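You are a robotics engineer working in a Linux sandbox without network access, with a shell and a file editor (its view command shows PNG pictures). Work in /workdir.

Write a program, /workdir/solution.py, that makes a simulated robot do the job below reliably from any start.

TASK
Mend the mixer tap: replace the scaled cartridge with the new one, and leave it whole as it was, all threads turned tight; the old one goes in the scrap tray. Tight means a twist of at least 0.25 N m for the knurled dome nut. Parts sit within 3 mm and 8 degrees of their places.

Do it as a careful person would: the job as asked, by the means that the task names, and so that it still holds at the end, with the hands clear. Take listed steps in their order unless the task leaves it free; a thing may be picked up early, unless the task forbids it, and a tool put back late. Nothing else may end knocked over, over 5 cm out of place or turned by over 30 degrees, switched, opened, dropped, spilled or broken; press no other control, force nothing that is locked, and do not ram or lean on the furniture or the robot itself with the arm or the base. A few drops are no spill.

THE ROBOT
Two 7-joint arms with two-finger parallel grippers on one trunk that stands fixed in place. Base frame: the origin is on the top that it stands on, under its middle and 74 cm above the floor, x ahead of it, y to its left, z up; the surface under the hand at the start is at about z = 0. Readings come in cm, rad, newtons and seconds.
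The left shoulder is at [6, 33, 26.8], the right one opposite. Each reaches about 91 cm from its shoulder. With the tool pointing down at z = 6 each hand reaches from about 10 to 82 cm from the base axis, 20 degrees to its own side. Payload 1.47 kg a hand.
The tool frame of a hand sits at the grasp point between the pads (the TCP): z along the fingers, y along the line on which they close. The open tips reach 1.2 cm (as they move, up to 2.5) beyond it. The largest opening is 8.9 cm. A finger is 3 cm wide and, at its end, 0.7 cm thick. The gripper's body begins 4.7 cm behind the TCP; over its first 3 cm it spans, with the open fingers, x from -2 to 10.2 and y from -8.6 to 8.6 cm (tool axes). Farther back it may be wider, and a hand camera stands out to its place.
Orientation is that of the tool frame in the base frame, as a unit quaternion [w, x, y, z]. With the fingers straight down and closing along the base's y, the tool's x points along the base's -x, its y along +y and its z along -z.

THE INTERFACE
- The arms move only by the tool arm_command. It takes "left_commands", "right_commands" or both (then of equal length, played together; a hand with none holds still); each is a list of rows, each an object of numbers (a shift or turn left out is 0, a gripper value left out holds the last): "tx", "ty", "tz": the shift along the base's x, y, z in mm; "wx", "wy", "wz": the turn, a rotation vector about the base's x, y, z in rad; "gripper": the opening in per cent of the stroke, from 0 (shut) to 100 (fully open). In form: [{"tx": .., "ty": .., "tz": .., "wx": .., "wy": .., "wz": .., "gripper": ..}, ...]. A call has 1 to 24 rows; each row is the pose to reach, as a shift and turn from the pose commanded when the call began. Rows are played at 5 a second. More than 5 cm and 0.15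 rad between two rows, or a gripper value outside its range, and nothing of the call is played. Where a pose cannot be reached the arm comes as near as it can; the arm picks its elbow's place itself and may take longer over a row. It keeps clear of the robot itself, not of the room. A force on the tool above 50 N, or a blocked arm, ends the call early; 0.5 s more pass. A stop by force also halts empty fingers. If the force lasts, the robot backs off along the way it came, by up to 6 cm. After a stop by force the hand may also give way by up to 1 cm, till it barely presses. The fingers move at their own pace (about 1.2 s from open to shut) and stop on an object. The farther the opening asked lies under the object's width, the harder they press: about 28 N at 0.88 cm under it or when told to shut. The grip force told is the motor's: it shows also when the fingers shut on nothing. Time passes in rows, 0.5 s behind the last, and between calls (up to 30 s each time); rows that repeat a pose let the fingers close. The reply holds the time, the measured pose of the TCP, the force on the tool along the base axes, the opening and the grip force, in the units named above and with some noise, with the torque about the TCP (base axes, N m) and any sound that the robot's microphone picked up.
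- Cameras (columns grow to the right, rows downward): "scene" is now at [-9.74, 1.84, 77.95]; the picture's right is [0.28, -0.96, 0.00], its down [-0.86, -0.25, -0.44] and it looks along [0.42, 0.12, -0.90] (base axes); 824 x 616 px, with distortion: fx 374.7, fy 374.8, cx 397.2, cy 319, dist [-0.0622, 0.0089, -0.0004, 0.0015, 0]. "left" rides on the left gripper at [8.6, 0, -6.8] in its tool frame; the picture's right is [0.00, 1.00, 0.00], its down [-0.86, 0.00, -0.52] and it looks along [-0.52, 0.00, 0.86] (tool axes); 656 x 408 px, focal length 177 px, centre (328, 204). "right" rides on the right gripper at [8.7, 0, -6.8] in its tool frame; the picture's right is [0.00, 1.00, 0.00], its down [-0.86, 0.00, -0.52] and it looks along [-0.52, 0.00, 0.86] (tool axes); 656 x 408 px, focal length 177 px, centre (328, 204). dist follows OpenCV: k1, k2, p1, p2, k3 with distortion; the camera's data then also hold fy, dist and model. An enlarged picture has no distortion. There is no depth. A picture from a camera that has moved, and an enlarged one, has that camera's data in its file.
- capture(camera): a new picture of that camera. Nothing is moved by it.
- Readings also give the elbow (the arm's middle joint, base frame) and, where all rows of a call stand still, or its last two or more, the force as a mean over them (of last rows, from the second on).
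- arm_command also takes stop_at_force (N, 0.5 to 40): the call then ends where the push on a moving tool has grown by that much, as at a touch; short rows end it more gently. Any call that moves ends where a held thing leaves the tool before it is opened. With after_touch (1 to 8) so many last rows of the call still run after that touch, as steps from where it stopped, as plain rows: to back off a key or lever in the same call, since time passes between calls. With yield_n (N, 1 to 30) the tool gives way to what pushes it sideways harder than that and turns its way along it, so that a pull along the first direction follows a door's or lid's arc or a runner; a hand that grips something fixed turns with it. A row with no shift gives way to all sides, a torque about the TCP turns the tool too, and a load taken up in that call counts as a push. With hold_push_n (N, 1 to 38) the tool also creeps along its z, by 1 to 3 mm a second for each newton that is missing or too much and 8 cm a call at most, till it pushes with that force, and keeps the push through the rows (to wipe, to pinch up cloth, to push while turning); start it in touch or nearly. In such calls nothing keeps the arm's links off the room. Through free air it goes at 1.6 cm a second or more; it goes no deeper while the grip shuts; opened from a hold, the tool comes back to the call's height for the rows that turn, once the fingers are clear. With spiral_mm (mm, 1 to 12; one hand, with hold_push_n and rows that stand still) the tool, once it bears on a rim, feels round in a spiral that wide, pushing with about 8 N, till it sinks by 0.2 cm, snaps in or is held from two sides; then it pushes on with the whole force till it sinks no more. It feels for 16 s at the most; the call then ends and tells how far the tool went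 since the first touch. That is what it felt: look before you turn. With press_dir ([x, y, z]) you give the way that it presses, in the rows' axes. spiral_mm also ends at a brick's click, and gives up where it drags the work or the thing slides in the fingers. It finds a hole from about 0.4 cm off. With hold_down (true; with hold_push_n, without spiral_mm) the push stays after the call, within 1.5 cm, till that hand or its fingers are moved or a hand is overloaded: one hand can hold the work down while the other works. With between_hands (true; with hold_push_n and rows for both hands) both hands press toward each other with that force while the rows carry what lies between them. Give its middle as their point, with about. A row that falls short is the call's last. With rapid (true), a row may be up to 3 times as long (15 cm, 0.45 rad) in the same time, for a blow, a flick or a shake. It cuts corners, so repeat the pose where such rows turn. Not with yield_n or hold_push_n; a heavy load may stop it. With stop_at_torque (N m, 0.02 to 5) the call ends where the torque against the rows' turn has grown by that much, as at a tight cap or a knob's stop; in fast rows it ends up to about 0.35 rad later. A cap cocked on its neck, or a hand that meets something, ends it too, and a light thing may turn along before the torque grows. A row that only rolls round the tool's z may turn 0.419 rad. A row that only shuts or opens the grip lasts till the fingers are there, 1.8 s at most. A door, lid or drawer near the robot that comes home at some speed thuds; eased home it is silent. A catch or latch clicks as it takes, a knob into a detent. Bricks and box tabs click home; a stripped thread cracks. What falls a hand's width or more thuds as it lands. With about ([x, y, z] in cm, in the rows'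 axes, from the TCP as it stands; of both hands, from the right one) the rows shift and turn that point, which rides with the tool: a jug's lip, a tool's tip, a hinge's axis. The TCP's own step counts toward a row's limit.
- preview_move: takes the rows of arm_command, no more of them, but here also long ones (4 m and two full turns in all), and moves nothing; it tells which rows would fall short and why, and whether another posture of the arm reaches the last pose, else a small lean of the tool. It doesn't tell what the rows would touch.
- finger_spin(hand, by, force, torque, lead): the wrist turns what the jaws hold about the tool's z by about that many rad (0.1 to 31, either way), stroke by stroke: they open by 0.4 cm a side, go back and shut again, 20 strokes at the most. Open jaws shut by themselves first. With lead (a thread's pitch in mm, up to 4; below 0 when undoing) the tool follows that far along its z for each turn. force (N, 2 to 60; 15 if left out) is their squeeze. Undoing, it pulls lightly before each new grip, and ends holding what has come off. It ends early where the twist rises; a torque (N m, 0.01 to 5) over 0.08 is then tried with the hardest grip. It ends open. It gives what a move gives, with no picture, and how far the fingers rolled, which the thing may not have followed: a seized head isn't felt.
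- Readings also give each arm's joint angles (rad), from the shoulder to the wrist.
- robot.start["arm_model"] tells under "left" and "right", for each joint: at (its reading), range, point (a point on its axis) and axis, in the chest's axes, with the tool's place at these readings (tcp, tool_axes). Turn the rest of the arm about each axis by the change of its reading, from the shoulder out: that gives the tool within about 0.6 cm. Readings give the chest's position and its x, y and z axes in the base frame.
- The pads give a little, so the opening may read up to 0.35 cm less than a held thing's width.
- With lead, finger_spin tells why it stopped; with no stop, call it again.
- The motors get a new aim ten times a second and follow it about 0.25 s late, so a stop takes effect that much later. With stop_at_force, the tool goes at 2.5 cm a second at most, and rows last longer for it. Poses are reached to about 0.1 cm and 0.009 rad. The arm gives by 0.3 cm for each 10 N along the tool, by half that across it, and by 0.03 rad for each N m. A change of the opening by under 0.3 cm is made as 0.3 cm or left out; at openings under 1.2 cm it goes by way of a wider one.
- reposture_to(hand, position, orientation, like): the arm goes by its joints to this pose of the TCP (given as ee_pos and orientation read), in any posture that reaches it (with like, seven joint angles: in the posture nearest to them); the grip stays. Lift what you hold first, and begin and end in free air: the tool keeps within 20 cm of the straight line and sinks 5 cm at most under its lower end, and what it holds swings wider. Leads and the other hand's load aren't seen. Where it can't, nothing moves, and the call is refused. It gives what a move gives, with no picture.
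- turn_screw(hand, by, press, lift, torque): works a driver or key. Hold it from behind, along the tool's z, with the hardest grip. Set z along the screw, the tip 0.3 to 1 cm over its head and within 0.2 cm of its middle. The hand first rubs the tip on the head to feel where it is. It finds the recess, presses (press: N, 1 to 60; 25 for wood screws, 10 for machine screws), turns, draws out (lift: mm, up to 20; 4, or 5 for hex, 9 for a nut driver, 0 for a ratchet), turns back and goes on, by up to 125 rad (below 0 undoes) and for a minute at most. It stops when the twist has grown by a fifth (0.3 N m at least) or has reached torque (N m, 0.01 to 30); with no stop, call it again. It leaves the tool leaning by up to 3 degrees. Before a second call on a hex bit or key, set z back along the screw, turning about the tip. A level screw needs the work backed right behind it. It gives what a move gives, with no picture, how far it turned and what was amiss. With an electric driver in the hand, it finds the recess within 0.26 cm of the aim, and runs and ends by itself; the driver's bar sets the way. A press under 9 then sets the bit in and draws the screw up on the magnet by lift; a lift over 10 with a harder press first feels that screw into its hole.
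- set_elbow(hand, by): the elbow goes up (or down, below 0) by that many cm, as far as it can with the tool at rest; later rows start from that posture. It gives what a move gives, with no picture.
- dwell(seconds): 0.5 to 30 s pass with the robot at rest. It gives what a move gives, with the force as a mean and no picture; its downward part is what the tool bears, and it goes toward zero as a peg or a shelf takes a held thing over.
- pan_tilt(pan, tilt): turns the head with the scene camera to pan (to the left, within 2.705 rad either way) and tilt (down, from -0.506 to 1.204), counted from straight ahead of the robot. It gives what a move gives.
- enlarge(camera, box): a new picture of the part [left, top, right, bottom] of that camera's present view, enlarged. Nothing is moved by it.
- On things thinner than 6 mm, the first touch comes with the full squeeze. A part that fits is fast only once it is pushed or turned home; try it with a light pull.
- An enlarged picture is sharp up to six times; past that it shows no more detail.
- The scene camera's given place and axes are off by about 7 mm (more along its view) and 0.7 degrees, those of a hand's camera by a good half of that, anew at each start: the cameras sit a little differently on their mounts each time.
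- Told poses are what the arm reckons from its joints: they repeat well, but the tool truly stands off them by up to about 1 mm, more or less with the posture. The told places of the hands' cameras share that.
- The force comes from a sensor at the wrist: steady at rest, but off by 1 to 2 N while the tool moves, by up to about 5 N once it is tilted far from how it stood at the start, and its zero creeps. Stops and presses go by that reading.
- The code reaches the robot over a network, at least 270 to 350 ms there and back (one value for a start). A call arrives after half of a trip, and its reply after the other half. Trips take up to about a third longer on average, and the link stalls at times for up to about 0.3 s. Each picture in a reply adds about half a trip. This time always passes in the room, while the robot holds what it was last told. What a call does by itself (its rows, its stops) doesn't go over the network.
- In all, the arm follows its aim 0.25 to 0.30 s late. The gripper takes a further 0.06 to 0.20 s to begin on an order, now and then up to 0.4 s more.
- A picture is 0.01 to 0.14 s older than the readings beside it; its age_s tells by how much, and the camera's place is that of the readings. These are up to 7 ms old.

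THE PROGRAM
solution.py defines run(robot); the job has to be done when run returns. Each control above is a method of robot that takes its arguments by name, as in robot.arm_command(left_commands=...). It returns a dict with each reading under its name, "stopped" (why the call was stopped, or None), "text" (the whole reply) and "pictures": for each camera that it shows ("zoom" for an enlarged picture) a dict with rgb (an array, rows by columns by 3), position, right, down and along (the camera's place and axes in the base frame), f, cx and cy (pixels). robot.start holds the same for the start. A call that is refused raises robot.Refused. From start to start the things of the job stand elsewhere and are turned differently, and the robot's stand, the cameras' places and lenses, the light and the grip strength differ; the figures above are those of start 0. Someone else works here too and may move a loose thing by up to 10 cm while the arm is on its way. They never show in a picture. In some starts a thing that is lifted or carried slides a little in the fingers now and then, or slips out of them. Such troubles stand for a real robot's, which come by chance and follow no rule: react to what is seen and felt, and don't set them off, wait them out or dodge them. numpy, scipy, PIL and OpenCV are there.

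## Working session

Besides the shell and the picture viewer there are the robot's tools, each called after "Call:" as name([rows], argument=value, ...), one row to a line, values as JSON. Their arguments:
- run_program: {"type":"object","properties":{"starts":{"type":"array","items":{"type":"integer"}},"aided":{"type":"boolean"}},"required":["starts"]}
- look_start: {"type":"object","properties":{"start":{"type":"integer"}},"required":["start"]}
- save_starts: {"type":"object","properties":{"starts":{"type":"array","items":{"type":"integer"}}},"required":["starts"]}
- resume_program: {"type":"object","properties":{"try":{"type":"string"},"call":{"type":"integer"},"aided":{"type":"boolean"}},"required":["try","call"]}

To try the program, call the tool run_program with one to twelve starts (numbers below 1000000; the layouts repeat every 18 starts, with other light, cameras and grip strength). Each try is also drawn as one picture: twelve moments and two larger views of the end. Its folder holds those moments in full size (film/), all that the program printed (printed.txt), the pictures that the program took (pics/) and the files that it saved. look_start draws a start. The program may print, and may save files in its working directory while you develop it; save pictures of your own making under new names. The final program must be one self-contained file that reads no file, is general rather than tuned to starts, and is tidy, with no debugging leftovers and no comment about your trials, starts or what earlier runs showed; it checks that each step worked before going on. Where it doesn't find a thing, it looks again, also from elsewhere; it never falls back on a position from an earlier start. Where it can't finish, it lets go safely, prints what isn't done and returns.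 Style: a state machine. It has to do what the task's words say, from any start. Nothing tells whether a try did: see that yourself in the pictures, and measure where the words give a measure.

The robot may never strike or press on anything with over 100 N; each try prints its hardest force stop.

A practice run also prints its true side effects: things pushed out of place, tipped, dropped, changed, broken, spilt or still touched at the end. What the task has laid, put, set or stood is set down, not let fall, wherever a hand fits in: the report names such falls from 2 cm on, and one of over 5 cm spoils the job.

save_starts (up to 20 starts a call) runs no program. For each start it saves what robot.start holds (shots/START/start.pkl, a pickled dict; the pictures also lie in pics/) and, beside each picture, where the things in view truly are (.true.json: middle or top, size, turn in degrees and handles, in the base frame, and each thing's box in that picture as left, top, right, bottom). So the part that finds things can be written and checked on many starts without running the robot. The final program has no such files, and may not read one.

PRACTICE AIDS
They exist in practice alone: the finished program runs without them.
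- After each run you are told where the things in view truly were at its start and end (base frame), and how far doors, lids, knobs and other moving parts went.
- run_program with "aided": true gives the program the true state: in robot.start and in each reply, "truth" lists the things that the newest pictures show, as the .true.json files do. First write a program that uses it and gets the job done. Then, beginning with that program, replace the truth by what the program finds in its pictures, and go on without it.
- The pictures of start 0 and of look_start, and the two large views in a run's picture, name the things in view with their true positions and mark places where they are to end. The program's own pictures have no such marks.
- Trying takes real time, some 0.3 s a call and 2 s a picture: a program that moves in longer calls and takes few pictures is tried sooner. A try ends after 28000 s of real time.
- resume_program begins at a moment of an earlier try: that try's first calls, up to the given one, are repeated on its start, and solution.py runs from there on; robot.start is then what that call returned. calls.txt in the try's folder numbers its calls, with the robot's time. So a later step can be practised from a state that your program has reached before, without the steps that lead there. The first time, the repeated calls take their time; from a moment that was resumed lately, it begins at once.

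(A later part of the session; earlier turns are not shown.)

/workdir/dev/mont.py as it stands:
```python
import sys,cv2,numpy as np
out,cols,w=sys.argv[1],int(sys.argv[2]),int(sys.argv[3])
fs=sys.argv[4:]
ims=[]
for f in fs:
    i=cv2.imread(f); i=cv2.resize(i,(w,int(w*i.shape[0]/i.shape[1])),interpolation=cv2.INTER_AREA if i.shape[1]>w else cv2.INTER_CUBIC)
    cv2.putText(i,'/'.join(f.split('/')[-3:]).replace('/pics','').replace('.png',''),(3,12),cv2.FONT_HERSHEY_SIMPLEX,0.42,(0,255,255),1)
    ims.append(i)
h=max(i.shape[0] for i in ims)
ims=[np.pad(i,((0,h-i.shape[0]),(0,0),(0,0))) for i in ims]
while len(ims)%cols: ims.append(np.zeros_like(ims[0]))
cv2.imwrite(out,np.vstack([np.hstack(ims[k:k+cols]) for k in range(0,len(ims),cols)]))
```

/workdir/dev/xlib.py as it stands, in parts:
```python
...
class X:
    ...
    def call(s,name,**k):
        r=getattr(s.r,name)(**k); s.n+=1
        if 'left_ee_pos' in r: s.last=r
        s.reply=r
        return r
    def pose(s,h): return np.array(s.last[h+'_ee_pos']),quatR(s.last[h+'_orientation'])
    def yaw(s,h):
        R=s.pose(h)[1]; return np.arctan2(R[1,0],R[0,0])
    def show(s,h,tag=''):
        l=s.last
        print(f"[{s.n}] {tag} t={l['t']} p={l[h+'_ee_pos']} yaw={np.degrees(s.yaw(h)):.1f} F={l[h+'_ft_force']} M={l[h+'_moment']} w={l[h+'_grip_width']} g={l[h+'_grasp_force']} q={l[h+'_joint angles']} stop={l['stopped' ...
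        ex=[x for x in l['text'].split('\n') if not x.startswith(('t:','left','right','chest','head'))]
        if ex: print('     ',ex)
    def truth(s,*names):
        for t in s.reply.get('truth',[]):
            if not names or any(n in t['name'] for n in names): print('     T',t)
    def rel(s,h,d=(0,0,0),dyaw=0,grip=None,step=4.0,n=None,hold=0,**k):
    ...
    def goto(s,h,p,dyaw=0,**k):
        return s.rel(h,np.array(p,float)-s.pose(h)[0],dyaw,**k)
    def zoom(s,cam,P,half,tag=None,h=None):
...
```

Call:
run_program(starts=[3], aided=true)

```text
start 3: the program ran to its end; ended at 150 s after 34 calls; force stops 0; side effects: none; picture: runs/005_start3/film.png
truly, at the start (base frame, cm): new cartridge middle [15.7, 23.6, 3.3], turned -70.0 degrees; knurled dome nut middle [23.0, 15.0, 10.9], turned 0.0 degrees; tap lever middle [23.0, 11.5, 14.1], turned 0.0 degrees; scrap top [29.2, -13.9, 0.4], turned -87.0 degrees; leaflet middle [53.1, 4.7, 13.3], turned -69.0 degrees; scrap tray middle [29.2, -13.9, 1.5], turned -87.0 degrees
truly, at the end (base frame, cm): new cartridge middle [15.7, 23.6, 3.3], turned -70.0 degrees; knurled dome nut middle [23.0, 15.0, 11.2], turned -1.0 degrees; tap lever middle [30.1, 31.5, 1.7], turned 0.0 degrees; scaled cartridge middle [23.0, 15.0, 11.0], turned 0.0 degrees; scrap top [29.2, -13.9, 0.4], turned -87.0 degrees; leaflet middle [53.1, 4.7, 13.3], turned -69.0 degrees; scrap tray middle [29.2, -13.9, 1.5], turned -87.0 degrees
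ntre': [23.0, 15.0, 10.9], 'size': [5.2, 5.2, 2.6], 'yaw': 0.0, 'tilt': 0, 'foot_top_z': [9.6, 12.2]}
     T {'name': 'tap lever', 'centre': [30.1, 31.5, 1.7], 'size': [3.8, 10.7, 3.4], 'yaw': 0.0, 'tilt': 0, 'foot_top_z': [0.0, 3.4]}
     T {'name': 'scrap', 'top': [29.2, -13.9, 0.4], 'size': [12.4, 10.4], 'yaw': -87.0}
     T {'name': 'leaflet', 'centre': [53.1, 4.7, 13.3], 'size': [42.0, 19.3, 26.5], 'yaw': -69.0, 'tilt': 0, 'foot_top_z': [0.0, 26.5]}
     T {'name': 'scrap tray', 'centre': [29.2, -13.9, 1.5], 'size': [13.0, 11.0, 3.0], 'yaw': -87.0, 'tilt': 0, 'foot_top_z': [0.0, 3.0]}
   zoom 26 nut on 5.64 times; it has an f, cx and cy of its own (408, 656, 3) 996.6
[28]  t=40.0 p=[22.99, 14.97, 12.1] yaw=90.0 F=[0.1, -0.1, -0.3] M=[0.02, 0.02, -0.01] w=7.0 g=0.0 q=[-0.079, -1.026, 0.944, 2.878, 0.841, 1.19, 1.721] stop=None
[29]  t=42.1 p=[22.99, 14.97, 12.11] yaw=90.0 F=[0.0, -0.2, -0.1] M=[0.01, 0.0, 0.01] w=5.2 g=27.4 q=[-0.079, -1.026, 0.944, 2.878, 0.841, 1.19, 1.721] stop=None
   zoom 30 nut gripped 3.56 times; it has an f, cx and cy of its own (408, 656, 3) 629.2
[31]  t=61.2 p=[23.03, 15.0, 12.18] yaw=149.8 F=[0.1, 0.0, -0.4] M=[0.0, 0.02, -0.01] w=6.64 g=0.1 q=[-0.171, -1.121, 0.995, 2.868, 0.927, 1.288, 2.677] stop=None
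      ['fingers rolled: -3.142', 'strokes: 2']
     T {'name': 'knurled dome nut', 'centre': [23.0, 15.0, 11.0], 'size': [5.2, 5.2, 2.6], 'yaw': 179.0, 'tilt': 0, 'foot_top_z': [9.7, 12.3]}
[32]  t=90.8 p=[23.04, 15.0, 12.2] yaw=149.8 F=[0.1, 0.0, -0.2] M=[0.0, 0.01, -0.01] w=6.6 g=0.1 q=[-0.115, -1.063, 0.958, 2.876, 0.878, 1.229, 2.724] stop=None
      ['fingers rolled: -3.142', 'strokes: 3']
     T {'name': 'knurled dome nut', 'centre': [23.0, 15.0, 11.1], 'size': [5.2, 5.2, 2.6], 'yaw': -1.0, 'tilt': 0, 'foot_top_z': [9.8, 12.4]}
[33]  t=120.5 p=[23.01, 15.01, 12.23] yaw=149.9 F=[0.2, -0.3, -0.1] M=[0.04, 0.03, -0.01] w=6.6 g=0.1 q=[-0.072, -1.03, 0.93, 2.882, 0.84, 1.19, 2.765] stop=None
      ['fingers rolled: -3.142', 'strokes: 3']
     T {'name': 'knurled dome nut', 'centre': [23.0, 15.0, 11.1], 'size': [5.2, 5.2, 2.6], 'yaw': 179.0, 'tilt': 0, 'foot_top_z': [9.8, 12.4]}
[34]  t=149.9 p=[22.97, 15.02, 12.28] yaw=150.3 F=[0.4, 0.1, 0.0] M=[-0.02, 0.06, -0.01] w=6.6 g=0.0 q=[-0.04, -1.009, 0.911, 2.887, 0.812, 1.166, 2.8] stop=None
      ['fingers rolled: -3.142', 'strokes: 3']
     T {'name': 'knurled dome nut', 'centre': [23.0, 15.0, 11.2], 'size': [5.2, 5.2, 2.6], 'yaw': -1.0, 'tilt': 0, 'foot_top_z': [9.9, 12.5]}
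```

```bash
cd /workdir; head -32 runs/005_start3/printed.txt | grep -v "T {" | cut -c1-130; python3 dev/mont.py dev/m.png 3 600 runs/005_start3/pics/*zoom.png
```

```text
[2]  t=6.8 p=[29.99, 14.96, 29.99] yaw=89.8 F=[-0.1, 0.1, -0.3] M=[-0.01, -0.01, 0.0] w=8.88 g=0.0 q=[-0.337, -0.864, 0.665, 2.354
[4]  t=9.2 p=[23.05, 15.07, 21.07] yaw=90.0 F=[-0.2, -0.1, -0.2] M=[0.02, -0.03, 0.0] w=8.88 g=0.1 q=[-0.127, -1.122, 0.721, 2.7, 
   zoom 5 tap 4.14 times; it has an f, cx and cy of its own (408, 656, 3) 731.1
[7]  t=12.1 p=[23.05, 15.01, 15.1] yaw=90.0 F=[0.0, -0.2, -0.1] M=[0.03, 0.01, 0.0] w=5.48 g=0.0 q=[-0.106, -1.094, 0.869, 2.826, 
[8]  t=13.7 p=[23.02, 15.01, 15.1] yaw=90.0 F=[-1.6, -0.2, 0.3] M=[0.04, 0.04, -0.01] w=3.8 g=27.7 q=[-0.105, -1.094, 0.869, 2.826
   zoom 9 lever in hand 4.00 times; it has an f, cx and cy of its own (408, 656, 3) 706.0
[10]  t=15.1 p=[23.02, 15.01, 15.1] yaw=90.0 F=[0.1, -0.9, -2.8] M=[0.01, -0.02, -0.01] w=3.8 g=27.6 q=[-0.105, -1.094, 0.869, 2.8
[11]  t=16.1 p=[23.02, 15.01, 15.1] yaw=90.0 F=[2.1, -2.6, -8.5] M=[0.01, -0.01, -0.02] w=3.8 g=28.1 q=[-0.105, -1.094, 0.869, 2.8
[12]  t=17.1 p=[23.02, 15.01, 15.1] yaw=90.0 F=[2.8, -3.6, -11.0] M=[-0.01, -0.05, -0.02] w=3.8 g=27.8 q=[-0.105, -1.094, 0.869, 2
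[13]  t=18.1 p=[23.02, 15.0, 15.67] yaw=90.0 F=[-0.1, 0.0, -1.5] M=[0.02, -0.01, 0.0] w=3.8 g=27.5 q=[-0.106, -1.101, 0.853, 2.815
      ['heard: pop']
[14]  t=19.1 p=[23.01, 14.99, 15.83] yaw=89.8 F=[-0.1, -0.1, -1.6] M=[0.04, -0.02, 0.01] w=3.8 g=27.1 q=[-0.106, -1.103, 0.848, 2.
[15]  t=20.2 p=[23.02, 15.01, 16.0] yaw=89.8 F=[0.1, -0.2, -1.6] M=[0.05, 0.01, 0.0] w=3.8 g=27.8 q=[-0.106, -1.105, 0.845, 2.808,
[16]  t=21.4 p=[23.04, 15.03, 20.99] yaw=90.0 F=[0.1, -0.3, -1.6] M=[0.05, 0.01, 0.0] w=3.8 g=28.3 q=[-0.129, -1.122, 0.724, 2.702
[17]  t=23.5 p=[29.95, 35.04, 19.97] yaw=90.0 F=[0.0, 0.0, -1.6] M=[0.03, -0.01, 0.0] w=3.8 g=27.4 q=[-0.464, -0.885, 0.332, 2.786
[18]  t=25.2 p=[30.0, 34.89, 4.03] yaw=89.8 F=[0.0, 0.0, -1.6] M=[0.03, 0.0, -0.01] w=3.8 g=28.1 q=[-0.445, -0.396, 0.497, 3.04, 0
[19]  t=27.8 p=[30.08, 34.93, 2.66] yaw=90.0 F=[0.1, -0.3, 0.2] M=[0.02, 0.02, 0.0] w=3.8 g=28.1 q=[-0.461, -0.309, 0.511, 3.04, 0
      ["stopped in row 9 (left hand): the force on the tool changed by as much as was asked; the commanded pose now lies on the ro
[20]  t=29.2 p=[30.08, 34.93, 2.65] yaw=90.0 F=[0.0, -0.1, -0.3] M=[0.02, 0.0, 0.0] w=6.0 g=0.1 q=[-0.463, -0.309, 0.511, 3.04, 0.
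[21]  t=30.5 p=[29.97, 34.93, 10.64] yaw=89.8 F=[-0.1, -0.2, -0.5] M=[0.01, -0.01, 0.0] w=6.0 g=0.0 q=[-0.431, -0.705, 0.421, 2.97
   zoom 22 lever down 3.59 times; it has an f, cx and cy of its own (408, 656, 3) 635.1
   zoom 26 nut on 5.64 times; it has an f, cx and cy of its own (408, 656, 3) 996.6
[28]  t=40.0 p=[22.99, 14.97, 12.1] yaw=90.0 F=[0.1, -0.1, -0.3] M=[0.02, 0.02, -0.01] w=7.0 g=0.0 q=[-0.079, -1.026, 0.944, 2.878
[29]  t=42.1 p=[22.99, 14.97, 12.11] yaw=90.0 F=[0.0, -0.2, -0.1] M=[0.01, 0.0, 0.01] w=5.2 g=27.4 q=[-0.079, -1.026, 0.944, 2.878
   zoom 30 nut gripped 3.56 times; it has an f, cx and cy of its own (408, 656, 3) 629.2
[31]  t=61.2 p=[23.03, 15.0, 12.18] yaw=149.8 F=[0.1, 0.0, -0.4] M=[0.0, 0.02, -0.01] w=6.64 g=0.1 q=[-0.171, -1.121, 0.995, 2.868
```

View /workdir/dev/m.png

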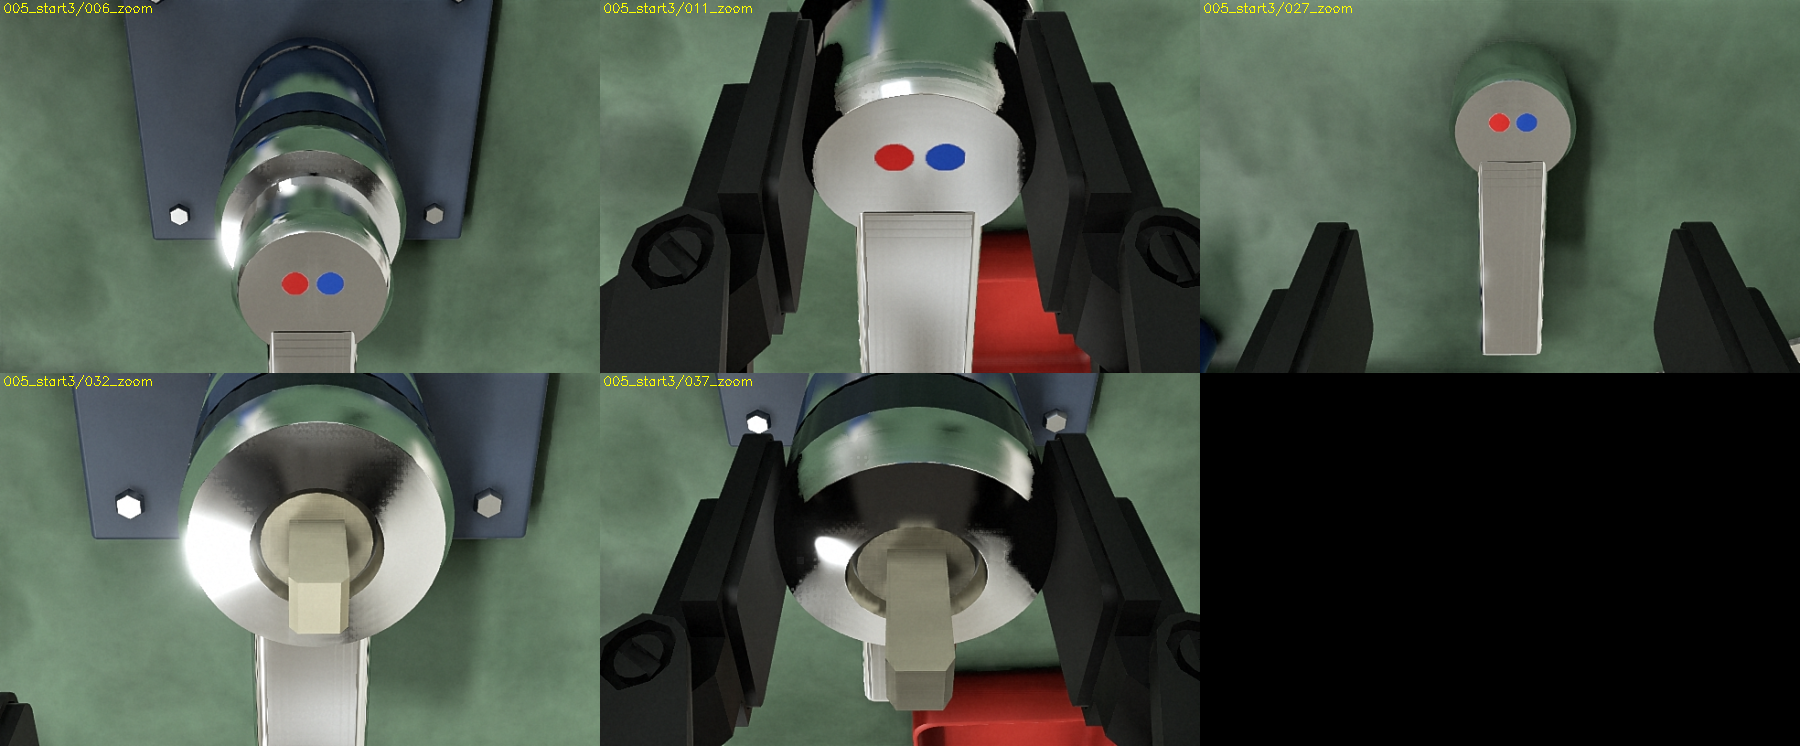

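```bash
cd /workdir
cat > dev/x3.py <<'E'
def run(robot):
    x=X(robot); h='left'
    T=np.array([23,15,0.])
    for i in range(4):
        r=x.call('finger_spin',hand=h,by=-6.28,force=40,lead=-1.5); x.show(h); x.truth('nut')
        if r['left_grasp_force']>5: break
    print(r['text'])
    x.zoom(h,T+[0,0,11.5],3.5,'nut off')
    x.rel(h,[0,0,1],n=4); x.show(h); x.truth('nut')
    x.rel(h,[0,0,5],n=4); x.show(h); x.truth('nut')
    x.zoom(h,x.pose(h)[0]+[0,0,-1],3.5,'nut in hand')
    x.zoom(h,T+[0,0,11.5],3.0,'old cart')
E
cat dev/xlib.py dev/x3.py > solution.py
```

```text
(no output)
```

Call:
resume_program(try="runs/005_start3", call=34, aided=true)

```text
start 3: the program ran to its end; ended at 242 s after 8 calls; force stops 0; side effects: mx nut is still touched; picture: runs/006_start3/film.png
truly, at the start (base frame, cm): new cartridge middle [15.7, 23.6, 3.3], turned -70.0 degrees; knurled dome nut middle [23.0, 15.0, 10.9], turned 0.0 degrees; tap lever middle [23.0, 11.5, 14.1], turned 0.0 degrees; scrap top [29.2, -13.9, 0.4], turned -87.0 degrees; leaflet middle [53.1, 4.7, 13.3], turned -69.0 degrees; scrap tray middle [29.2, -13.9, 1.5], turned -87.0 degrees
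truly, at the end (base frame, cm): new cartridge middle [15.7, 23.6, 3.3], turned -70.0 degrees; knurled dome nut middle [23.0, 15.1, 18.1], turned -174.0 degrees; tap lever middle [30.1, 31.5, 1.7], turned 0.0 degrees; scaled cartridge middle [23.0, 15.0, 11.0], turned 0.0 degrees; scrap top [29.2, -13.9, 0.4], turned -87.0 degrees; leaflet middle [53.1, 4.7, 13.3], turned -69.0 degrees; scrap tray middle [29.2, -13.9, 1.5], turned -87.0 degrees
]  t=218.6 p=[22.95, 15.03, 12.63] yaw=150.2 F=[0.6, -0.2, 0.0] M=[0.02, 0.09, -0.01] w=6.68 g=0.1 q=[-0.005, -0.976, 0.869, 2.883, 0.764, 1.147, 2.831] stop=None
      ['fingers rolled: -6.283', 'strokes: 3']
     T {'name': 'knurled dome nut', 'centre': [23.0, 15.0, 11.5], 'size': [5.2, 5.2, 2.6], 'yaw': -4.0, 'tilt': 0, 'foot_top_z': [10.2, 12.8]}
[3]  t=236.9 p=[23.03, 15.02, 13.13] yaw=160.5 F=[0.7, -0.1, -1.2] M=[0.02, 0.1, -0.02] w=5.24 g=27.2 q=[-0.08, -1.044, 0.911, 2.862, 0.812, 1.225, 2.955] stop=it has come off its thread and is still held
      ['fingers rolled: -3.316', 'strokes: 2', 'stopped: it has come off its thread and is still held']
     T {'name': 'knurled dome nut', 'centre': [23.0, 15.0, 12.0], 'size': [5.2, 5.2, 2.6], 'yaw': -174.0, 'tilt': 0, 'foot_top_z': [10.7, 13.4]}
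t: 236.9
left_ee_pos: [23.03, 15.02, 13.13]
left_orientation: [0.001, 0.169, 0.986, 0.0]
left_ft_force: [0.7, -0.1, -1.2]
left_moment: [0.02, 0.1, -0.02]
left_grip_width: 5.24
left_grasp_force: 27.2
left_joint angles: [-0.08, -1.044, 0.911, 2.862, 0.812, 1.225, 2.955]
left_elbow: [-17.3, 27.0, 44.3]
right_ee_pos: [31.04, -34.95, 34.07]
right_orientation: [0.0, 0.0, 1.0, 0.0]
right_ft_force: [0.1, 0.1, 0.0]
right_moment: [-0.02, 0.02, -0.01]
right_grip_width: 8.88
right_grasp_force: 0.0
right_joint angles: [0.539, -0.86, -0.367, 2.347, -0.276, 1.62, -2.861]
right_elbow: [-9.4, -44.39, 49.59]
chest position: [0.01, -0.01, 26.79]
chest axes: [[1.0, 0.0, 0.0], [0.0, 1.0, 0.0], [0.0, 0.0, 1.0]]
head pan, tilt: [-0.005, 1.117]
fingers rolled: -3.316
strokes: 2
stopped: it has come off its thread and is still held
   zoom 4 nut off 3.85 times; it has an f, cx and cy of its own (408, 656, 3) 680.1
[5]  t=239.0 p=[23.0, 14.98, 14.23] yaw=160.5 F=[0.6, -0.3, -1.3] M=[0.04, 0.1, -0.01] w=5.24 g=27.5 q=[-0.079, -1.061, 0.88, 2.843, 0.784, 1.26, 2.96] stop=None
     T {'name': 'knurled dome nut', 'centre': [22.9, 15.0, 13.1], 'size': [5.2, 5.2, 2.6], 'yaw': -174.0, 'tilt': 0, 'foot_top_z': [11.8, 14.4]}
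[6]  t=240.6 p=[23.02, 15.01, 19.2] yaw=160.5 F=[0.5, -0.6, -1.1] M=[0.07, 0.07, -0.01] w=5.24 g=27.5 q=[-0.15, -1.145, 0.78, 2.738, 0.703, 1.442, 2.934] stop=None
     T {'name': 'knurled dome nut', 'centre': [23.0, 15.0, 18.1], 'size': [5.2, 5.2, 2.6], 'yaw': -174.0, 'tilt': 0, 'foot_top_z': [16.8, 19.4]}
   zoom 7 nut in hand 3.68 times; it has an f, cx and cy of its own (408, 656, 3) 649.4
   zoom 8 old cart 6.49 times; it has an f, cx and cy of its own (408, 656, 3) 1146.1
```

```bash
cd /workdir
cat > dev/x4.py <<'E'
def run(robot):
    x=X(robot); h='left'
    T=np.array([23,15,0.])
    x.goto(h,[36,26,19],np.pi/2-x.yaw(h)); x.goto(h,[36,26,4]); x.show(h)
    x.rel(h,[0,0,-2.5],n=12,stop_at_force=3); x.show(h); x.truth('nut')
    x.rel(h,grip=7); x.rel(h,[0,0,6]); x.show(h)
    x.zoom(h,[36,26,1.3],3.5,'nut down');x.truth('nut')
    x.goto(h,[36,26,19]); x.goto(h,[23,15,19]); x.goto(h,[23,15,19])
    x.zoom(h,T+[0,0,11.5],3.0,'old cart')
    x.rel(h,dyaw=-np.pi/2)
    x.zoom(h,T+[0,0,11.5],3.0,'old cart')
    x.rel(h,dyaw=np.pi/2,grip=3)
    x.goto(h,[23,15,14.7],step=2);x.goto(h,[23,15,14.7]); x.show(h)
    x.rel(h,grip=0); x.show(h)
    x.zoom(h,T+[0,0,11.5],3.0,'old gripped')
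    for i in range(8):
        x.rel(h,[0,0,0.15]); x.show(h); x.truth('scaled')
    x.rel(h,[0,0,6],step=1); x.show(h); x.truth('scaled')
    x.zoom(h,x.pose(h)[0]+[0,0,-3],3.5,'old in hand')
    x.goto(h,[29.2,-13.9,22]); x.goto(h,[29.2,-13.9,8.5]); x.show(h)
    x.rel(h,[0,0,-2.5],n=12,stop_at_force=3); x.show(h); x.truth('scaled')
    x.rel(h,grip=4); x.rel(h,[0,0,6]); x.show(h)
    x.zoom(h,[29.2,-13.9,2],7,'tray');x.truth('scaled')
    x.goto(h,[29.2,-13.9,19]); x.goto(h,[23,15,17],grip=8.9); x.goto(h,[23,15,17])
    for k in range(4):
        x.zoom(h,T+[0,0,10],3.0,'seat')
        if k<3: x.rel(h,dyaw=-np.pi/2); x.show(h)
E
cat dev/xlib.py dev/x4.py > solution.py
```

```text
(no output)
```

Call:
resume_program(try="runs/006_start3", call=42, aided=true)

```text
start 3: the program ran to its end; ended at 307 s after 43 calls; force stops 0; side effects: none; picture: runs/007_start3/film.png
truly, at the start (base frame, cm): new cartridge middle [15.7, 23.6, 3.3], turned -70.0 degrees; knurled dome nut middle [23.0, 15.0, 10.9], turned 0.0 degrees; tap lever middle [23.0, 11.5, 14.1], turned 0.0 degrees; scrap top [29.2, -13.9, 0.4], turned -87.0 degrees; leaflet middle [53.1, 4.7, 13.3], turned -69.0 degrees; scrap tray middle [29.2, -13.9, 1.5], turned -87.0 degrees
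truly, at the end (base frame, cm): new cartridge middle [15.7, 23.6, 3.3], turned -70.0 degrees; knurled dome nut middle [35.9, 25.9, 1.3], turned 115.0 degrees; tap lever middle [30.0, 31.5, 1.7], turned -2.0 degrees; scaled cartridge middle [29.2, -14.0, 3.7], turned 0.0 degrees; scrap top [29.2, -13.9, 0.4], turned -87.0 degrees; leaflet middle [53.1, 4.7, 13.3], turned -69.0 degrees; scrap tray middle [29.2, -13.9, 1.5], turned -87.0 degrees
[23.0, 15.0, 12.0], 'size': [4.0, 3.5, 6.5], 'yaw': 0.0, 'tilt': 0, 'foot_top_z': [8.7, 15.2]}
[26]  t=277.9 p=[23.06, 15.01, 21.88] yaw=89.8 F=[0.6, -0.4, -0.7] M=[0.05, 0.08, -0.01] w=1.0 g=27.7 q=[0.08, -0.986, 0.576, 2.698, 0.485, 1.37, 1.888] stop=None
     T {'name': 'scaled cartridge', 'centre': [23.0, 15.0, 18.2], 'size': [4.0, 3.5, 6.5], 'yaw': 0.0, 'tilt': 0, 'foot_top_z': [14.9, 21.4]}
   zoom 27 old in hand 4.24 times; it has an f, cx and cy of its own (408, 656, 3) 749.2
[29]  t=283.8 p=[29.16, -13.99, 8.61] yaw=89.8 F=[0.6, -0.1, -0.7] M=[0.01, 0.08, -0.01] w=1.0 g=27.9 q=[-1.11, -0.635, 2.112, 1.967, 0.686, 0.934, 2.218] stop=None
[30]  t=286.3 p=[29.22, -14.03, 7.35] yaw=89.8 F=[0.6, -0.4, 0.2] M=[0.01, 0.06, -0.01] w=1.0 g=27.8 q=[-1.126, -0.661, 2.135, 1.969, 0.716, 0.915, 2.201] stop=stopped in row 8 (left hand): the force on the tool changed by as much as was asked; the commanded pose now lies on the row's line, as far along as the tool got
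      ["stopped in row 8 (left hand): the force on the tool changed by as much as was asked; the commanded pose now lies on the row's line, as far along as the tool got"]
     T {'name': 'scaled cartridge', 'centre': [29.2, -14.1, 3.7], 'size': [4.0, 3.5, 6.5], 'yaw': 0.0, 'tilt': 0, 'foot_top_z': [0.4, 6.9]}
[32]  t=289.9 p=[29.15, -14.0, 13.27] yaw=89.8 F=[0.5, -0.3, -0.2] M=[0.04, 0.07, -0.01] w=4.0 g=0.0 q=[-1.038, -0.579, 2.007, 1.934, 0.62, 1.03, 2.257] stop=None
   zoom 33 tray 3.28 times; it has an f, cx and cy of its own (408, 656, 3) 579.5
     T {'name': 'scaled cartridge', 'centre': [29.2, -14.0, 3.7], 'size': [4.0, 3.5, 6.5], 'yaw': 0.0, 'tilt': 0, 'foot_top_z': [0.4, 6.9]}
   zoom 37 seat 6.28 times; it has an f, cx and cy of its own (408, 656, 3) 1110.2
[38]  t=298.9 p=[23.01, 14.93, 17.05] yaw=-0.0 F=[0.7, -0.6, -0.1] M=[0.08, 0.09, 0.0] w=8.88 g=0.0 q=[0.489, -0.796, 0.312, 2.834, 0.257, 1.096, 0.59] stop=None
   zoom 39 seat 6.27 times; it has an f, cx and cy of its own (408, 656, 3) 1108.1
[40]  t=302.5 p=[22.98, 14.94, 17.01] yaw=-90.2 F=[0.6, -0.4, 0.0] M=[0.05, 0.07, -0.01] w=8.88 g=0.1 q=[0.834, -0.764, -0.017, 2.843, -0.012, 1.063, -0.745] stop=None
   zoom 41 seat 6.28 times; it has an f, cx and cy of its own (408, 656, 3) 1109.0
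[42]  t=306.2 p=[22.98, 14.95, 17.02] yaw=179.7 F=[0.7, -0.5, -0.2] M=[0.06, 0.1, -0.01] w=8.88 g=0.1 q=[1.173, -0.81, -0.349, 2.836, -0.278, 1.098, -2.091] stop=None
   zoom 43 seat 6.28 times; it has an f, cx and cy of its own (408, 656, 3) 1109.0
```

```bash
cd /workdir; head -36 runs/007_start3/printed.txt | cut -c1-135; python3 dev/mont.py dev/m.png 3 600 $(ls runs/007_start3/pics/*zoom.png | tail -10 | head -9)
```

```text
[2]  t=245.6 p=[35.95, 25.9, 4.04] yaw=90.0 F=[0.4, -0.2, -1.0] M=[0.02, 0.07, -0.02] w=5.24 g=27.1 q=[-0.314, -0.141, 0.588, 2.826, 0.
[3]  t=248.4 p=[35.89, 25.87, 2.43] yaw=90.0 F=[0.6, -0.6, -1.1] M=[0.08, 0.09, -0.02] w=5.24 g=27.4 q=[-0.342, -0.066, 0.6, 2.831, 0.1
      ["stopped in row 10 (left hand): the force on the tool changed by as much as was asked; the commanded pose now lies on the row's 
     T {'name': 'knurled dome nut', 'centre': [35.9, 25.9, 1.4], 'size': [5.2, 5.2, 2.6], 'yaw': 115.0, 'tilt': 0, 'foot_top_z': [0.1, 
[5]  t=251.4 p=[35.85, 25.89, 8.42] yaw=90.0 F=[0.5, -0.3, -0.3] M=[0.04, 0.08, -0.01] w=7.0 g=0.1 q=[-0.264, -0.326, 0.541, 2.8, 0.288
   zoom 6 nut down 5.38 times; it has an f, cx and cy of its own (408, 656, 3) 949.8
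     T {'name': 'knurled dome nut', 'centre': [35.9, 25.9, 1.3], 'size': [5.2, 5.2, 2.6], 'yaw': 115.0, 'tilt': 0, 'foot_top_z': [0.0, 
   zoom 10 old cart 6.41 times; it has an f, cx and cy of its own (408, 656, 3) 1133.4
   zoom 12 old cart 6.46 times; it has an f, cx and cy of its own (408, 656, 3) 1140.6
[15]  t=265.7 p=[23.03, 15.02, 14.67] yaw=89.8 F=[0.5, -0.3, -0.2] M=[0.04, 0.06, -0.01] w=3.0 g=0.0 q=[0.11, -0.916, 0.707, 2.859, 0.6
[16]  t=267.4 p=[23.02, 15.02, 14.67] yaw=89.8 F=[0.1, -0.5, -0.2] M=[0.05, 0.05, -0.01] w=1.0 g=27.8 q=[0.11, -0.916, 0.707, 2.859, 0.
   zoom 17 old gripped 5.01 times; it has an f, cx and cy of its own (408, 656, 3) 884.5
[18]  t=268.8 p=[23.02, 15.02, 14.68] yaw=89.8 F=[0.5, -1.2, -2.9] M=[0.05, 0.01, -0.02] w=1.0 g=27.7 q=[0.11, -0.918, 0.707, 2.861, 0.
     T {'name': 'scaled cartridge', 'centre': [23.0, 15.0, 11.0], 'size': [4.0, 3.5, 6.5], 'yaw': 0.0, 'tilt': 0, 'foot_top_z': [7.7, 1
[19]  t=269.8 p=[23.01, 15.06, 14.73] yaw=89.8 F=[0.7, -1.0, -6.5] M=[0.03, 0.04, -0.02] w=1.0 g=27.9 q=[0.11, -0.92, 0.703, 2.859, 0.6
     T {'name': 'scaled cartridge', 'centre': [23.0, 15.0, 11.0], 'size': [4.0, 3.5, 6.5], 'yaw': 0.0, 'tilt': 0, 'foot_top_z': [7.8, 1
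[20]  t=270.8 p=[23.05, 15.03, 14.96] yaw=89.8 F=[-0.5, -0.3, -6.2] M=[0.02, 0.14, -0.01] w=1.0 g=27.6 q=[0.106, -0.918, 0.702, 2.852, 
     T {'name': 'scaled cartridge', 'centre': [23.0, 15.0, 11.2], 'size': [4.0, 3.5, 6.5], 'yaw': 0.0, 'tilt': 0, 'foot_top_z': [8.0, 1
[21]  t=271.8 p=[23.04, 15.03, 15.07] yaw=89.8 F=[0.4, -0.4, -6.5] M=[0.03, 0.08, -0.01] w=1.0 g=28.0 q=[0.108, -0.923, 0.698, 2.852, 0
     T {'name': 'scaled cartridge', 'centre': [23.0, 15.0, 11.3], 'size': [4.0, 3.5, 6.5], 'yaw': 0.0, 'tilt': 0, 'foot_top_z': [8.1, 1
[22]  t=272.8 p=[23.04, 15.01, 15.22] yaw=89.8 F=[0.5, -0.9, -6.4] M=[0.01, 0.05, -0.01] w=1.0 g=28.1 q=[0.108, -0.925, 0.695, 2.848, 0
     T {'name': 'scaled cartridge', 'centre': [23.0, 15.0, 11.5], 'size': [4.0, 3.5, 6.5], 'yaw': 0.0, 'tilt': 0, 'foot_top_z': [8.3, 1
[23]  t=273.8 p=[23.03, 15.02, 15.37] yaw=89.8 F=[0.5, -0.6, -6.7] M=[0.04, 0.04, -0.02] w=1.0 g=27.7 q=[0.108, -0.929, 0.693, 2.847, 0
     T {'name': 'scaled cartridge', 'centre': [23.0, 15.0, 11.7], 'size': [4.0, 3.5, 6.5], 'yaw': 0.0, 'tilt': 0, 'foot_top_z': [8.4, 1
[24]  t=274.8 p=[23.0, 15.04, 15.49] yaw=89.8 F=[0.4, -0.5, -6.7] M=[0.05, 0.06, -0.01] w=1.0 g=27.7 q=[0.108, -0.932, 0.689, 2.843, 0.
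     T {'name': 'scaled cartridge', 'centre': [23.0, 15.0, 11.8], 'size': [4.0, 3.5, 6.5], 'yaw': 0.0, 'tilt': 0, 'foot_top_z': [8.5, 1
[25]  t=275.8 p=[23.02, 14.96, 15.7] yaw=89.7 F=[-1.1, 0.7, -6.1] M=[0.12, 0.16, -0.01] w=1.0 g=27.7 q=[0.103, -0.927, 0.689, 2.834, 0.
     T {'name': 'scaled cartridge', 'centre': [23.0, 15.0, 12.0], 'size': [4.0, 3.5, 6.5], 'yaw': 0.0, 'tilt': 0, 'foot_top_z': [8.7, 1
[26]  t=277.9 p=[23.06, 15.01, 21.88] yaw=89.8 F=[0.6, -0.4, -0.7] M=[0.05, 0.08, -0.01] w=1.0 g=27.7 q=[0.08, -0.986, 0.576, 2.698, 0.
     T {'name': 'scaled cartridge', 'centre': [23.0, 15.0, 18.2], 'size': [4.0, 3.5, 6.5], 'yaw': 0.0, 'tilt': 0, 'foot_top_z': [14.9, 
   zoom 27 old in hand 4.24 times; it has an f, cx and cy of its own (408, 656, 3) 749.2
[29]  t=283.8 p=[29.16, -13.99, 8.61] yaw=89.8 F=[0.6, -0.1, -0.7] M=[0.01, 0.08, -0.01] w=1.0 g=27.9 q=[-1.11, -0.635, 2.112, 1.967, 0
[30]  t=286.3 p=[29.22, -14.03, 7.35] yaw=89.8 F=[0.6, -0.4, 0.2] M=[0.01, 0.06, -0.01] w=1.0 g=27.8 q=[-1.126, -0.661, 2.135, 1.969, 0
      ["stopped in row 8 (left hand): the force on the tool changed by as much as was asked; the commanded pose now lies on the row's l
     T {'name': 'scaled cartridge', 'centre': [29.2, -14.1, 3.7], 'size': [4.0, 3.5, 6.5], 'yaw': 0.0, 'tilt': 0, 'foot_top_z': [0.4, 6
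[32]  t=289.9 p=[29.15, -14.0, 13.27] yaw=89.8 F=[0.5, -0.3, -0.2] M=[0.04, 0.07, -0.01] w=4.0 g=0.0 q=[-1.038, -0.579, 2.007, 1.934, 0
```

View /workdir/dev/m.png

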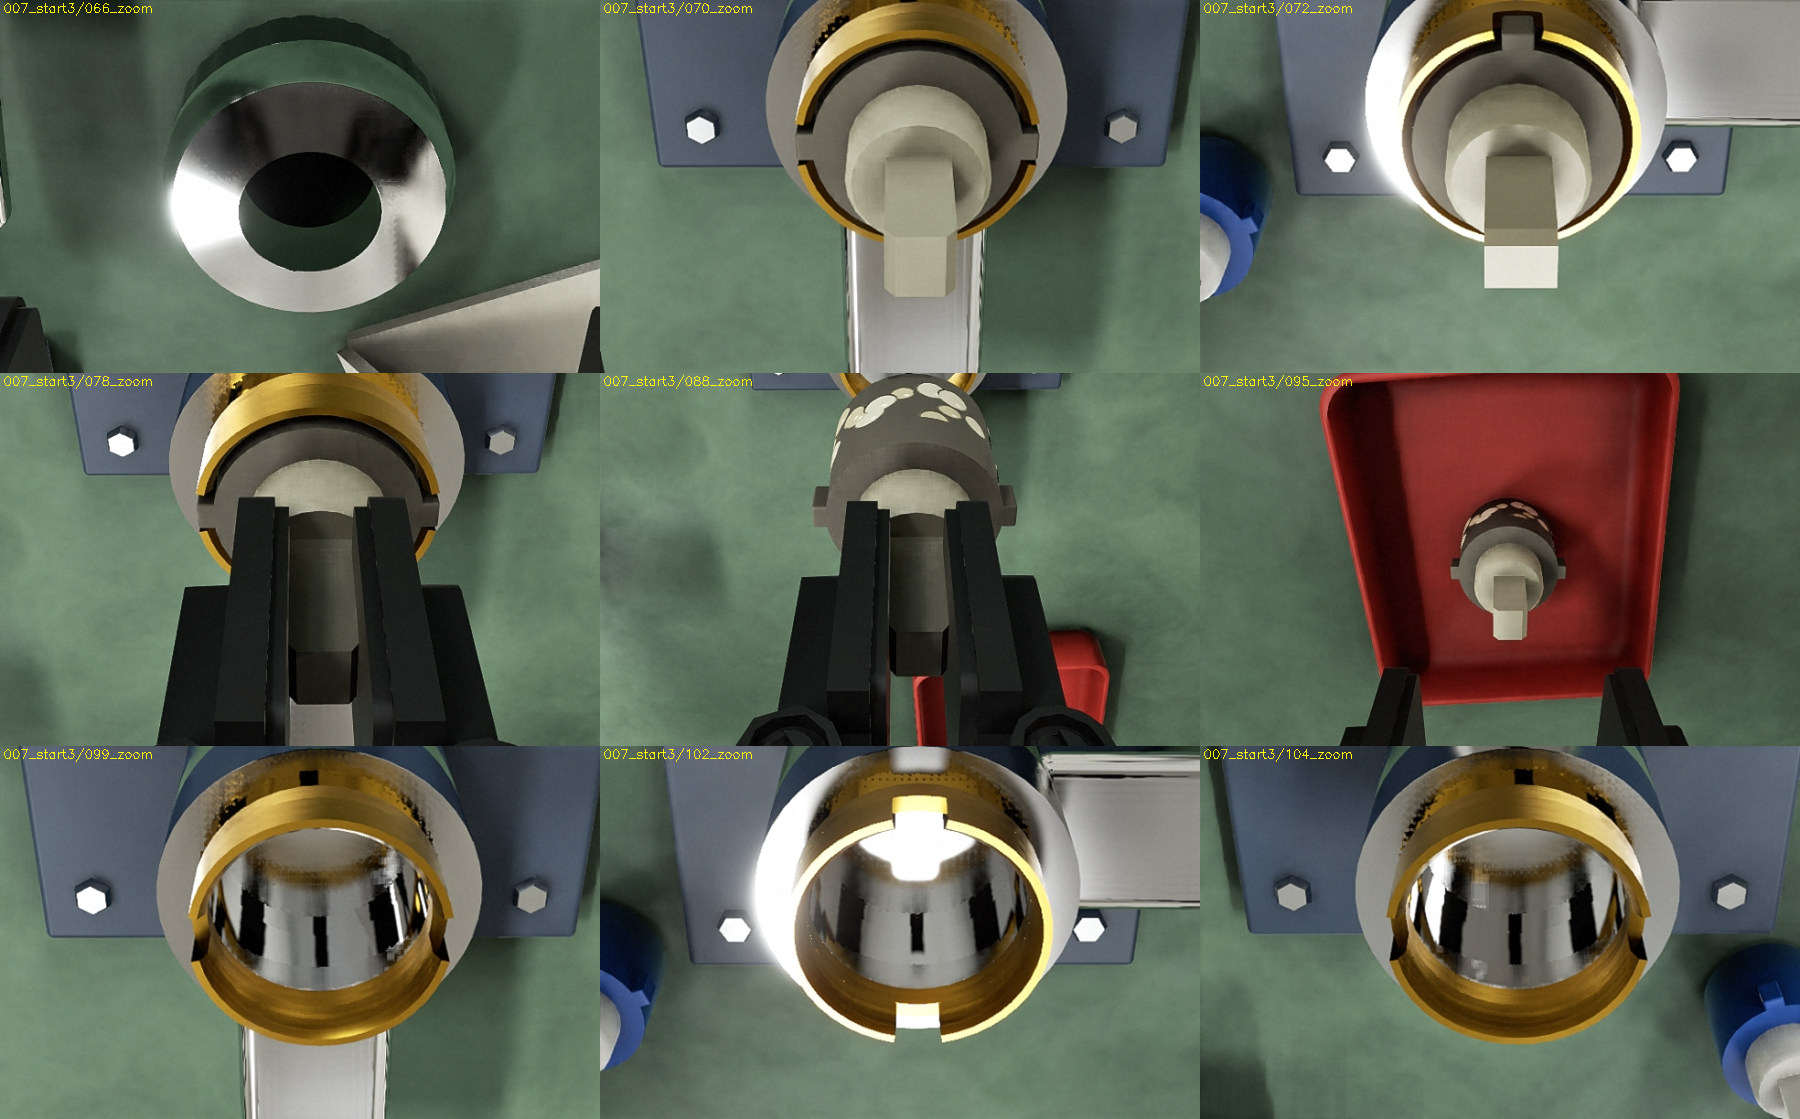

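```bash
cd /workdir
cat > dev/x5.py <<'E'
def run(robot):
    x=X(robot); h='left'
    T=np.array([23,15,0.]); C=np.array([15.7,23.6,0])
    x.goto(h,[23,15,19],np.radians(200)); x.show(h)
    x.goto(h,C+[0,0,17],grip=3); x.show(h)
    x.zoom(h,C+[0,0,3],3.5,'new')
    x.goto(h,C+[0,0,11]); x.goto(h,C+[0,0,11]); x.show(h)
    x.zoom(h,C+[0,0,3],3.5,'new')
    x.goto(h,C+[0,0,7],step=1); x.goto(h,C+[0,0,7]); x.show(h)
    x.rel(h,grip=0); x.show(h)
    x.zoom(h,C+[0,0,3],3.5,'new gripped')
    x.goto(h,C+[0,0,20],step=2); x.show(h)
    x.goto(h,T+[0,0,20],np.radians(-110)); x.goto(h,T+[0,0,18.5]);x.goto(h,T+[0,0,18.5]); x.show(h); x.truth('new')
    x.zoom(h,T+[0,0,13],4,'new above')
    for i in range(10):
        x.rel(h,[0,0,-0.45],n=3,stop_at_force=20); x.show(h); x.truth('new')
        if x.last[h+'_ft_force'][2]>15: break
    x.zoom(h,T+[0,0,11],3,'new in')
    x.rel(h,grip=3); x.show(h)
    x.rel(h,[0,0,5]); x.truth('new')
    x.zoom(h,T+[0,0,11],3,'new in')
    N=np.array([35.9,25.9,0])
    x.goto(h,N+[0,0,19],np.radians(90),grip=6.5); x.goto(h,N+[0,0,6]);x.goto(h,N+[0,0,2.5],step=1);x.goto(h,N+[0,0,2.5]); x.show(h)
    x.rel(h,grip=0); x.show(h)
    x.goto(h,N+[0,0,19]); x.goto(h,T+[0,0,19]); x.goto(h,T+[0,0,17.3]);x.goto(h,T+[0,0,17.3]); x.show(h); x.truth('nut')
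    x.zoom(h,T+[0,0,15],4,'nut above')
    x.rel(h,[0,0,-5.5],n=20,stop_at_force=4); x.show(h); x.truth('nut')
E
cat dev/xlib.py dev/x5.py > solution.py; tail -1 runs/007_start3/calls.txt
```

```text
85 306.5 s enlarge
```

Call:
resume_program(try="runs/007_start3", call=85, aided=true)

```text
start 3: the program ran to its end; ended at 370 s after 41 calls; force stops 0; side effects: mx nut is still touched; picture: runs/008_start3/film.png
truly, at the start (base frame, cm): new cartridge middle [15.7, 23.6, 3.3], turned -70.0 degrees; knurled dome nut middle [23.0, 15.0, 10.9], turned 0.0 degrees; tap lever middle [23.0, 11.5, 14.1], turned 0.0 degrees; scrap top [29.2, -13.9, 0.4], turned -87.0 degrees; leaflet middle [53.1, 4.7, 13.3], turned -69.0 degrees; scrap tray middle [29.2, -13.9, 1.5], turned -87.0 degrees
truly, at the end (base frame, cm): new cartridge middle [15.7, 23.6, 3.3], turned -70.0 degrees; knurled dome nut middle [23.0, 15.0, 11.5], turned 114.0 degrees; tap lever middle [30.0, 31.5, 1.7], turned -2.0 degrees; scaled cartridge middle [29.2, -14.0, 3.7], turned 0.0 degrees; scrap top [29.2, -13.9, 0.4], turned -87.0 degrees; scrap tray middle [29.2, -13.9, 1.5], turned -87.0 degrees; leaflet middle [53.7, 4.6, 13.3], turned -70.0 degrees
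5, 6.5], 'yaw': -70.0, 'tilt': 0, 'foot_top_z': [0.0, 6.5]}
[25]  t=343.9 p=[23.07, 15.02, 14.48] yaw=-90.0 F=[0.6, -0.7, 0.1] M=[0.1, 0.08, -0.01] w=0.0 g=22.5 q=[2.183, -1.71, -1.047, 2.763, -1.127, 1.895, 0.269] stop=None
     T {'name': 'new cartridge', 'centre': [15.7, 23.6, 3.3], 'size': [4.0, 3.5, 6.5], 'yaw': -70.0, 'tilt': 0, 'foot_top_z': [0.0, 6.5]}
[26]  t=345.4 p=[23.02, 14.98, 13.97] yaw=-90.0 F=[0.6, -0.7, 0.1] M=[0.1, 0.07, -0.01] w=0.0 g=22.7 q=[2.15, -1.669, -1.066, 2.775, -1.127, 1.845, 0.248] stop=None
     T {'name': 'new cartridge', 'centre': [15.7, 23.6, 3.3], 'size': [4.0, 3.5, 6.5], 'yaw': -70.0, 'tilt': 0, 'foot_top_z': [0.0, 6.5]}
   zoom 27 new in 4.94 times; it has an f, cx and cy of its own (408, 656, 3) 872.7
[28]  t=347.4 p=[23.02, 14.97, 13.97] yaw=-90.0 F=[0.6, -0.6, 0.1] M=[0.07, 0.08, -0.01] w=3.0 g=0.0 q=[2.15, -1.669, -1.065, 2.779, -1.131, 1.843, 0.25] stop=None
     T {'name': 'new cartridge', 'centre': [15.7, 23.6, 3.3], 'size': [4.0, 3.5, 6.5], 'yaw': -70.0, 'tilt': 0, 'foot_top_z': [0.0, 6.5]}
   zoom 30 new in 6.59 times; it has an f, cx and cy of its own (408, 656, 3) 1164.9
[34]  t=357.3 p=[35.97, 25.93, 2.53] yaw=-0.2 F=[0.6, -0.3, 0.1] M=[0.04, 0.08, -0.01] w=6.48 g=0.0 q=[1.648, -1.573, -1.553, 2.688, -1.553, 1.587, 1.19] stop=None
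[35]  t=359.4 p=[35.97, 25.94, 2.53] yaw=-0.2 F=[1.1, -0.4, 0.2] M=[0.04, 0.09, -0.01] w=5.24 g=27.6 q=[1.646, -1.573, -1.553, 2.688, -1.555, 1.587, 1.19] stop=None
[39]  t=365.0 p=[23.02, 15.09, 17.39] yaw=-0.2 F=[0.5, -0.6, -1.2] M=[0.08, 0.07, -0.01] w=5.24 g=27.5 q=[1.957, -1.33, -0.916, 2.745, -0.876, 1.583, 1.642] stop=None
     T {'name': 'knurled dome nut', 'centre': [22.9, 15.1, 16.2], 'size': [5.2, 5.2, 2.6], 'yaw': 115.0, 'tilt': 0, 'foot_top_z': [14.9, 17.5]}
   zoom 40 nut above 3.56 times; it has an f, cx and cy of its own (408, 656, 3) 629.0
[41]  t=369.9 p=[23.04, 14.97, 12.77] yaw=-0.2 F=[0.6, -0.6, 0.0] M=[0.01, 0.06, 0.0] w=5.24 g=27.9 q=[1.939, -1.33, -1.07, 2.824, -1.019, 1.496, 1.658] stop=stopped in row 18 (left hand): the force on the tool changed by as much as was asked; the commanded pose now lies on the row's line, as far along as the tool got
      ["stopped in row 18 (left hand): the force on the tool changed by as much as was asked; the commanded pose now lies on the row's line, as far along as the tool got"]
     T {'name': 'knurled dome nut', 'centre': [23.0, 15.0, 11.5], 'size': [5.2, 5.2, 2.6], 'yaw': 114.0, 'tilt': 0, 'foot_top_z': [10.2, 12.8]}
```

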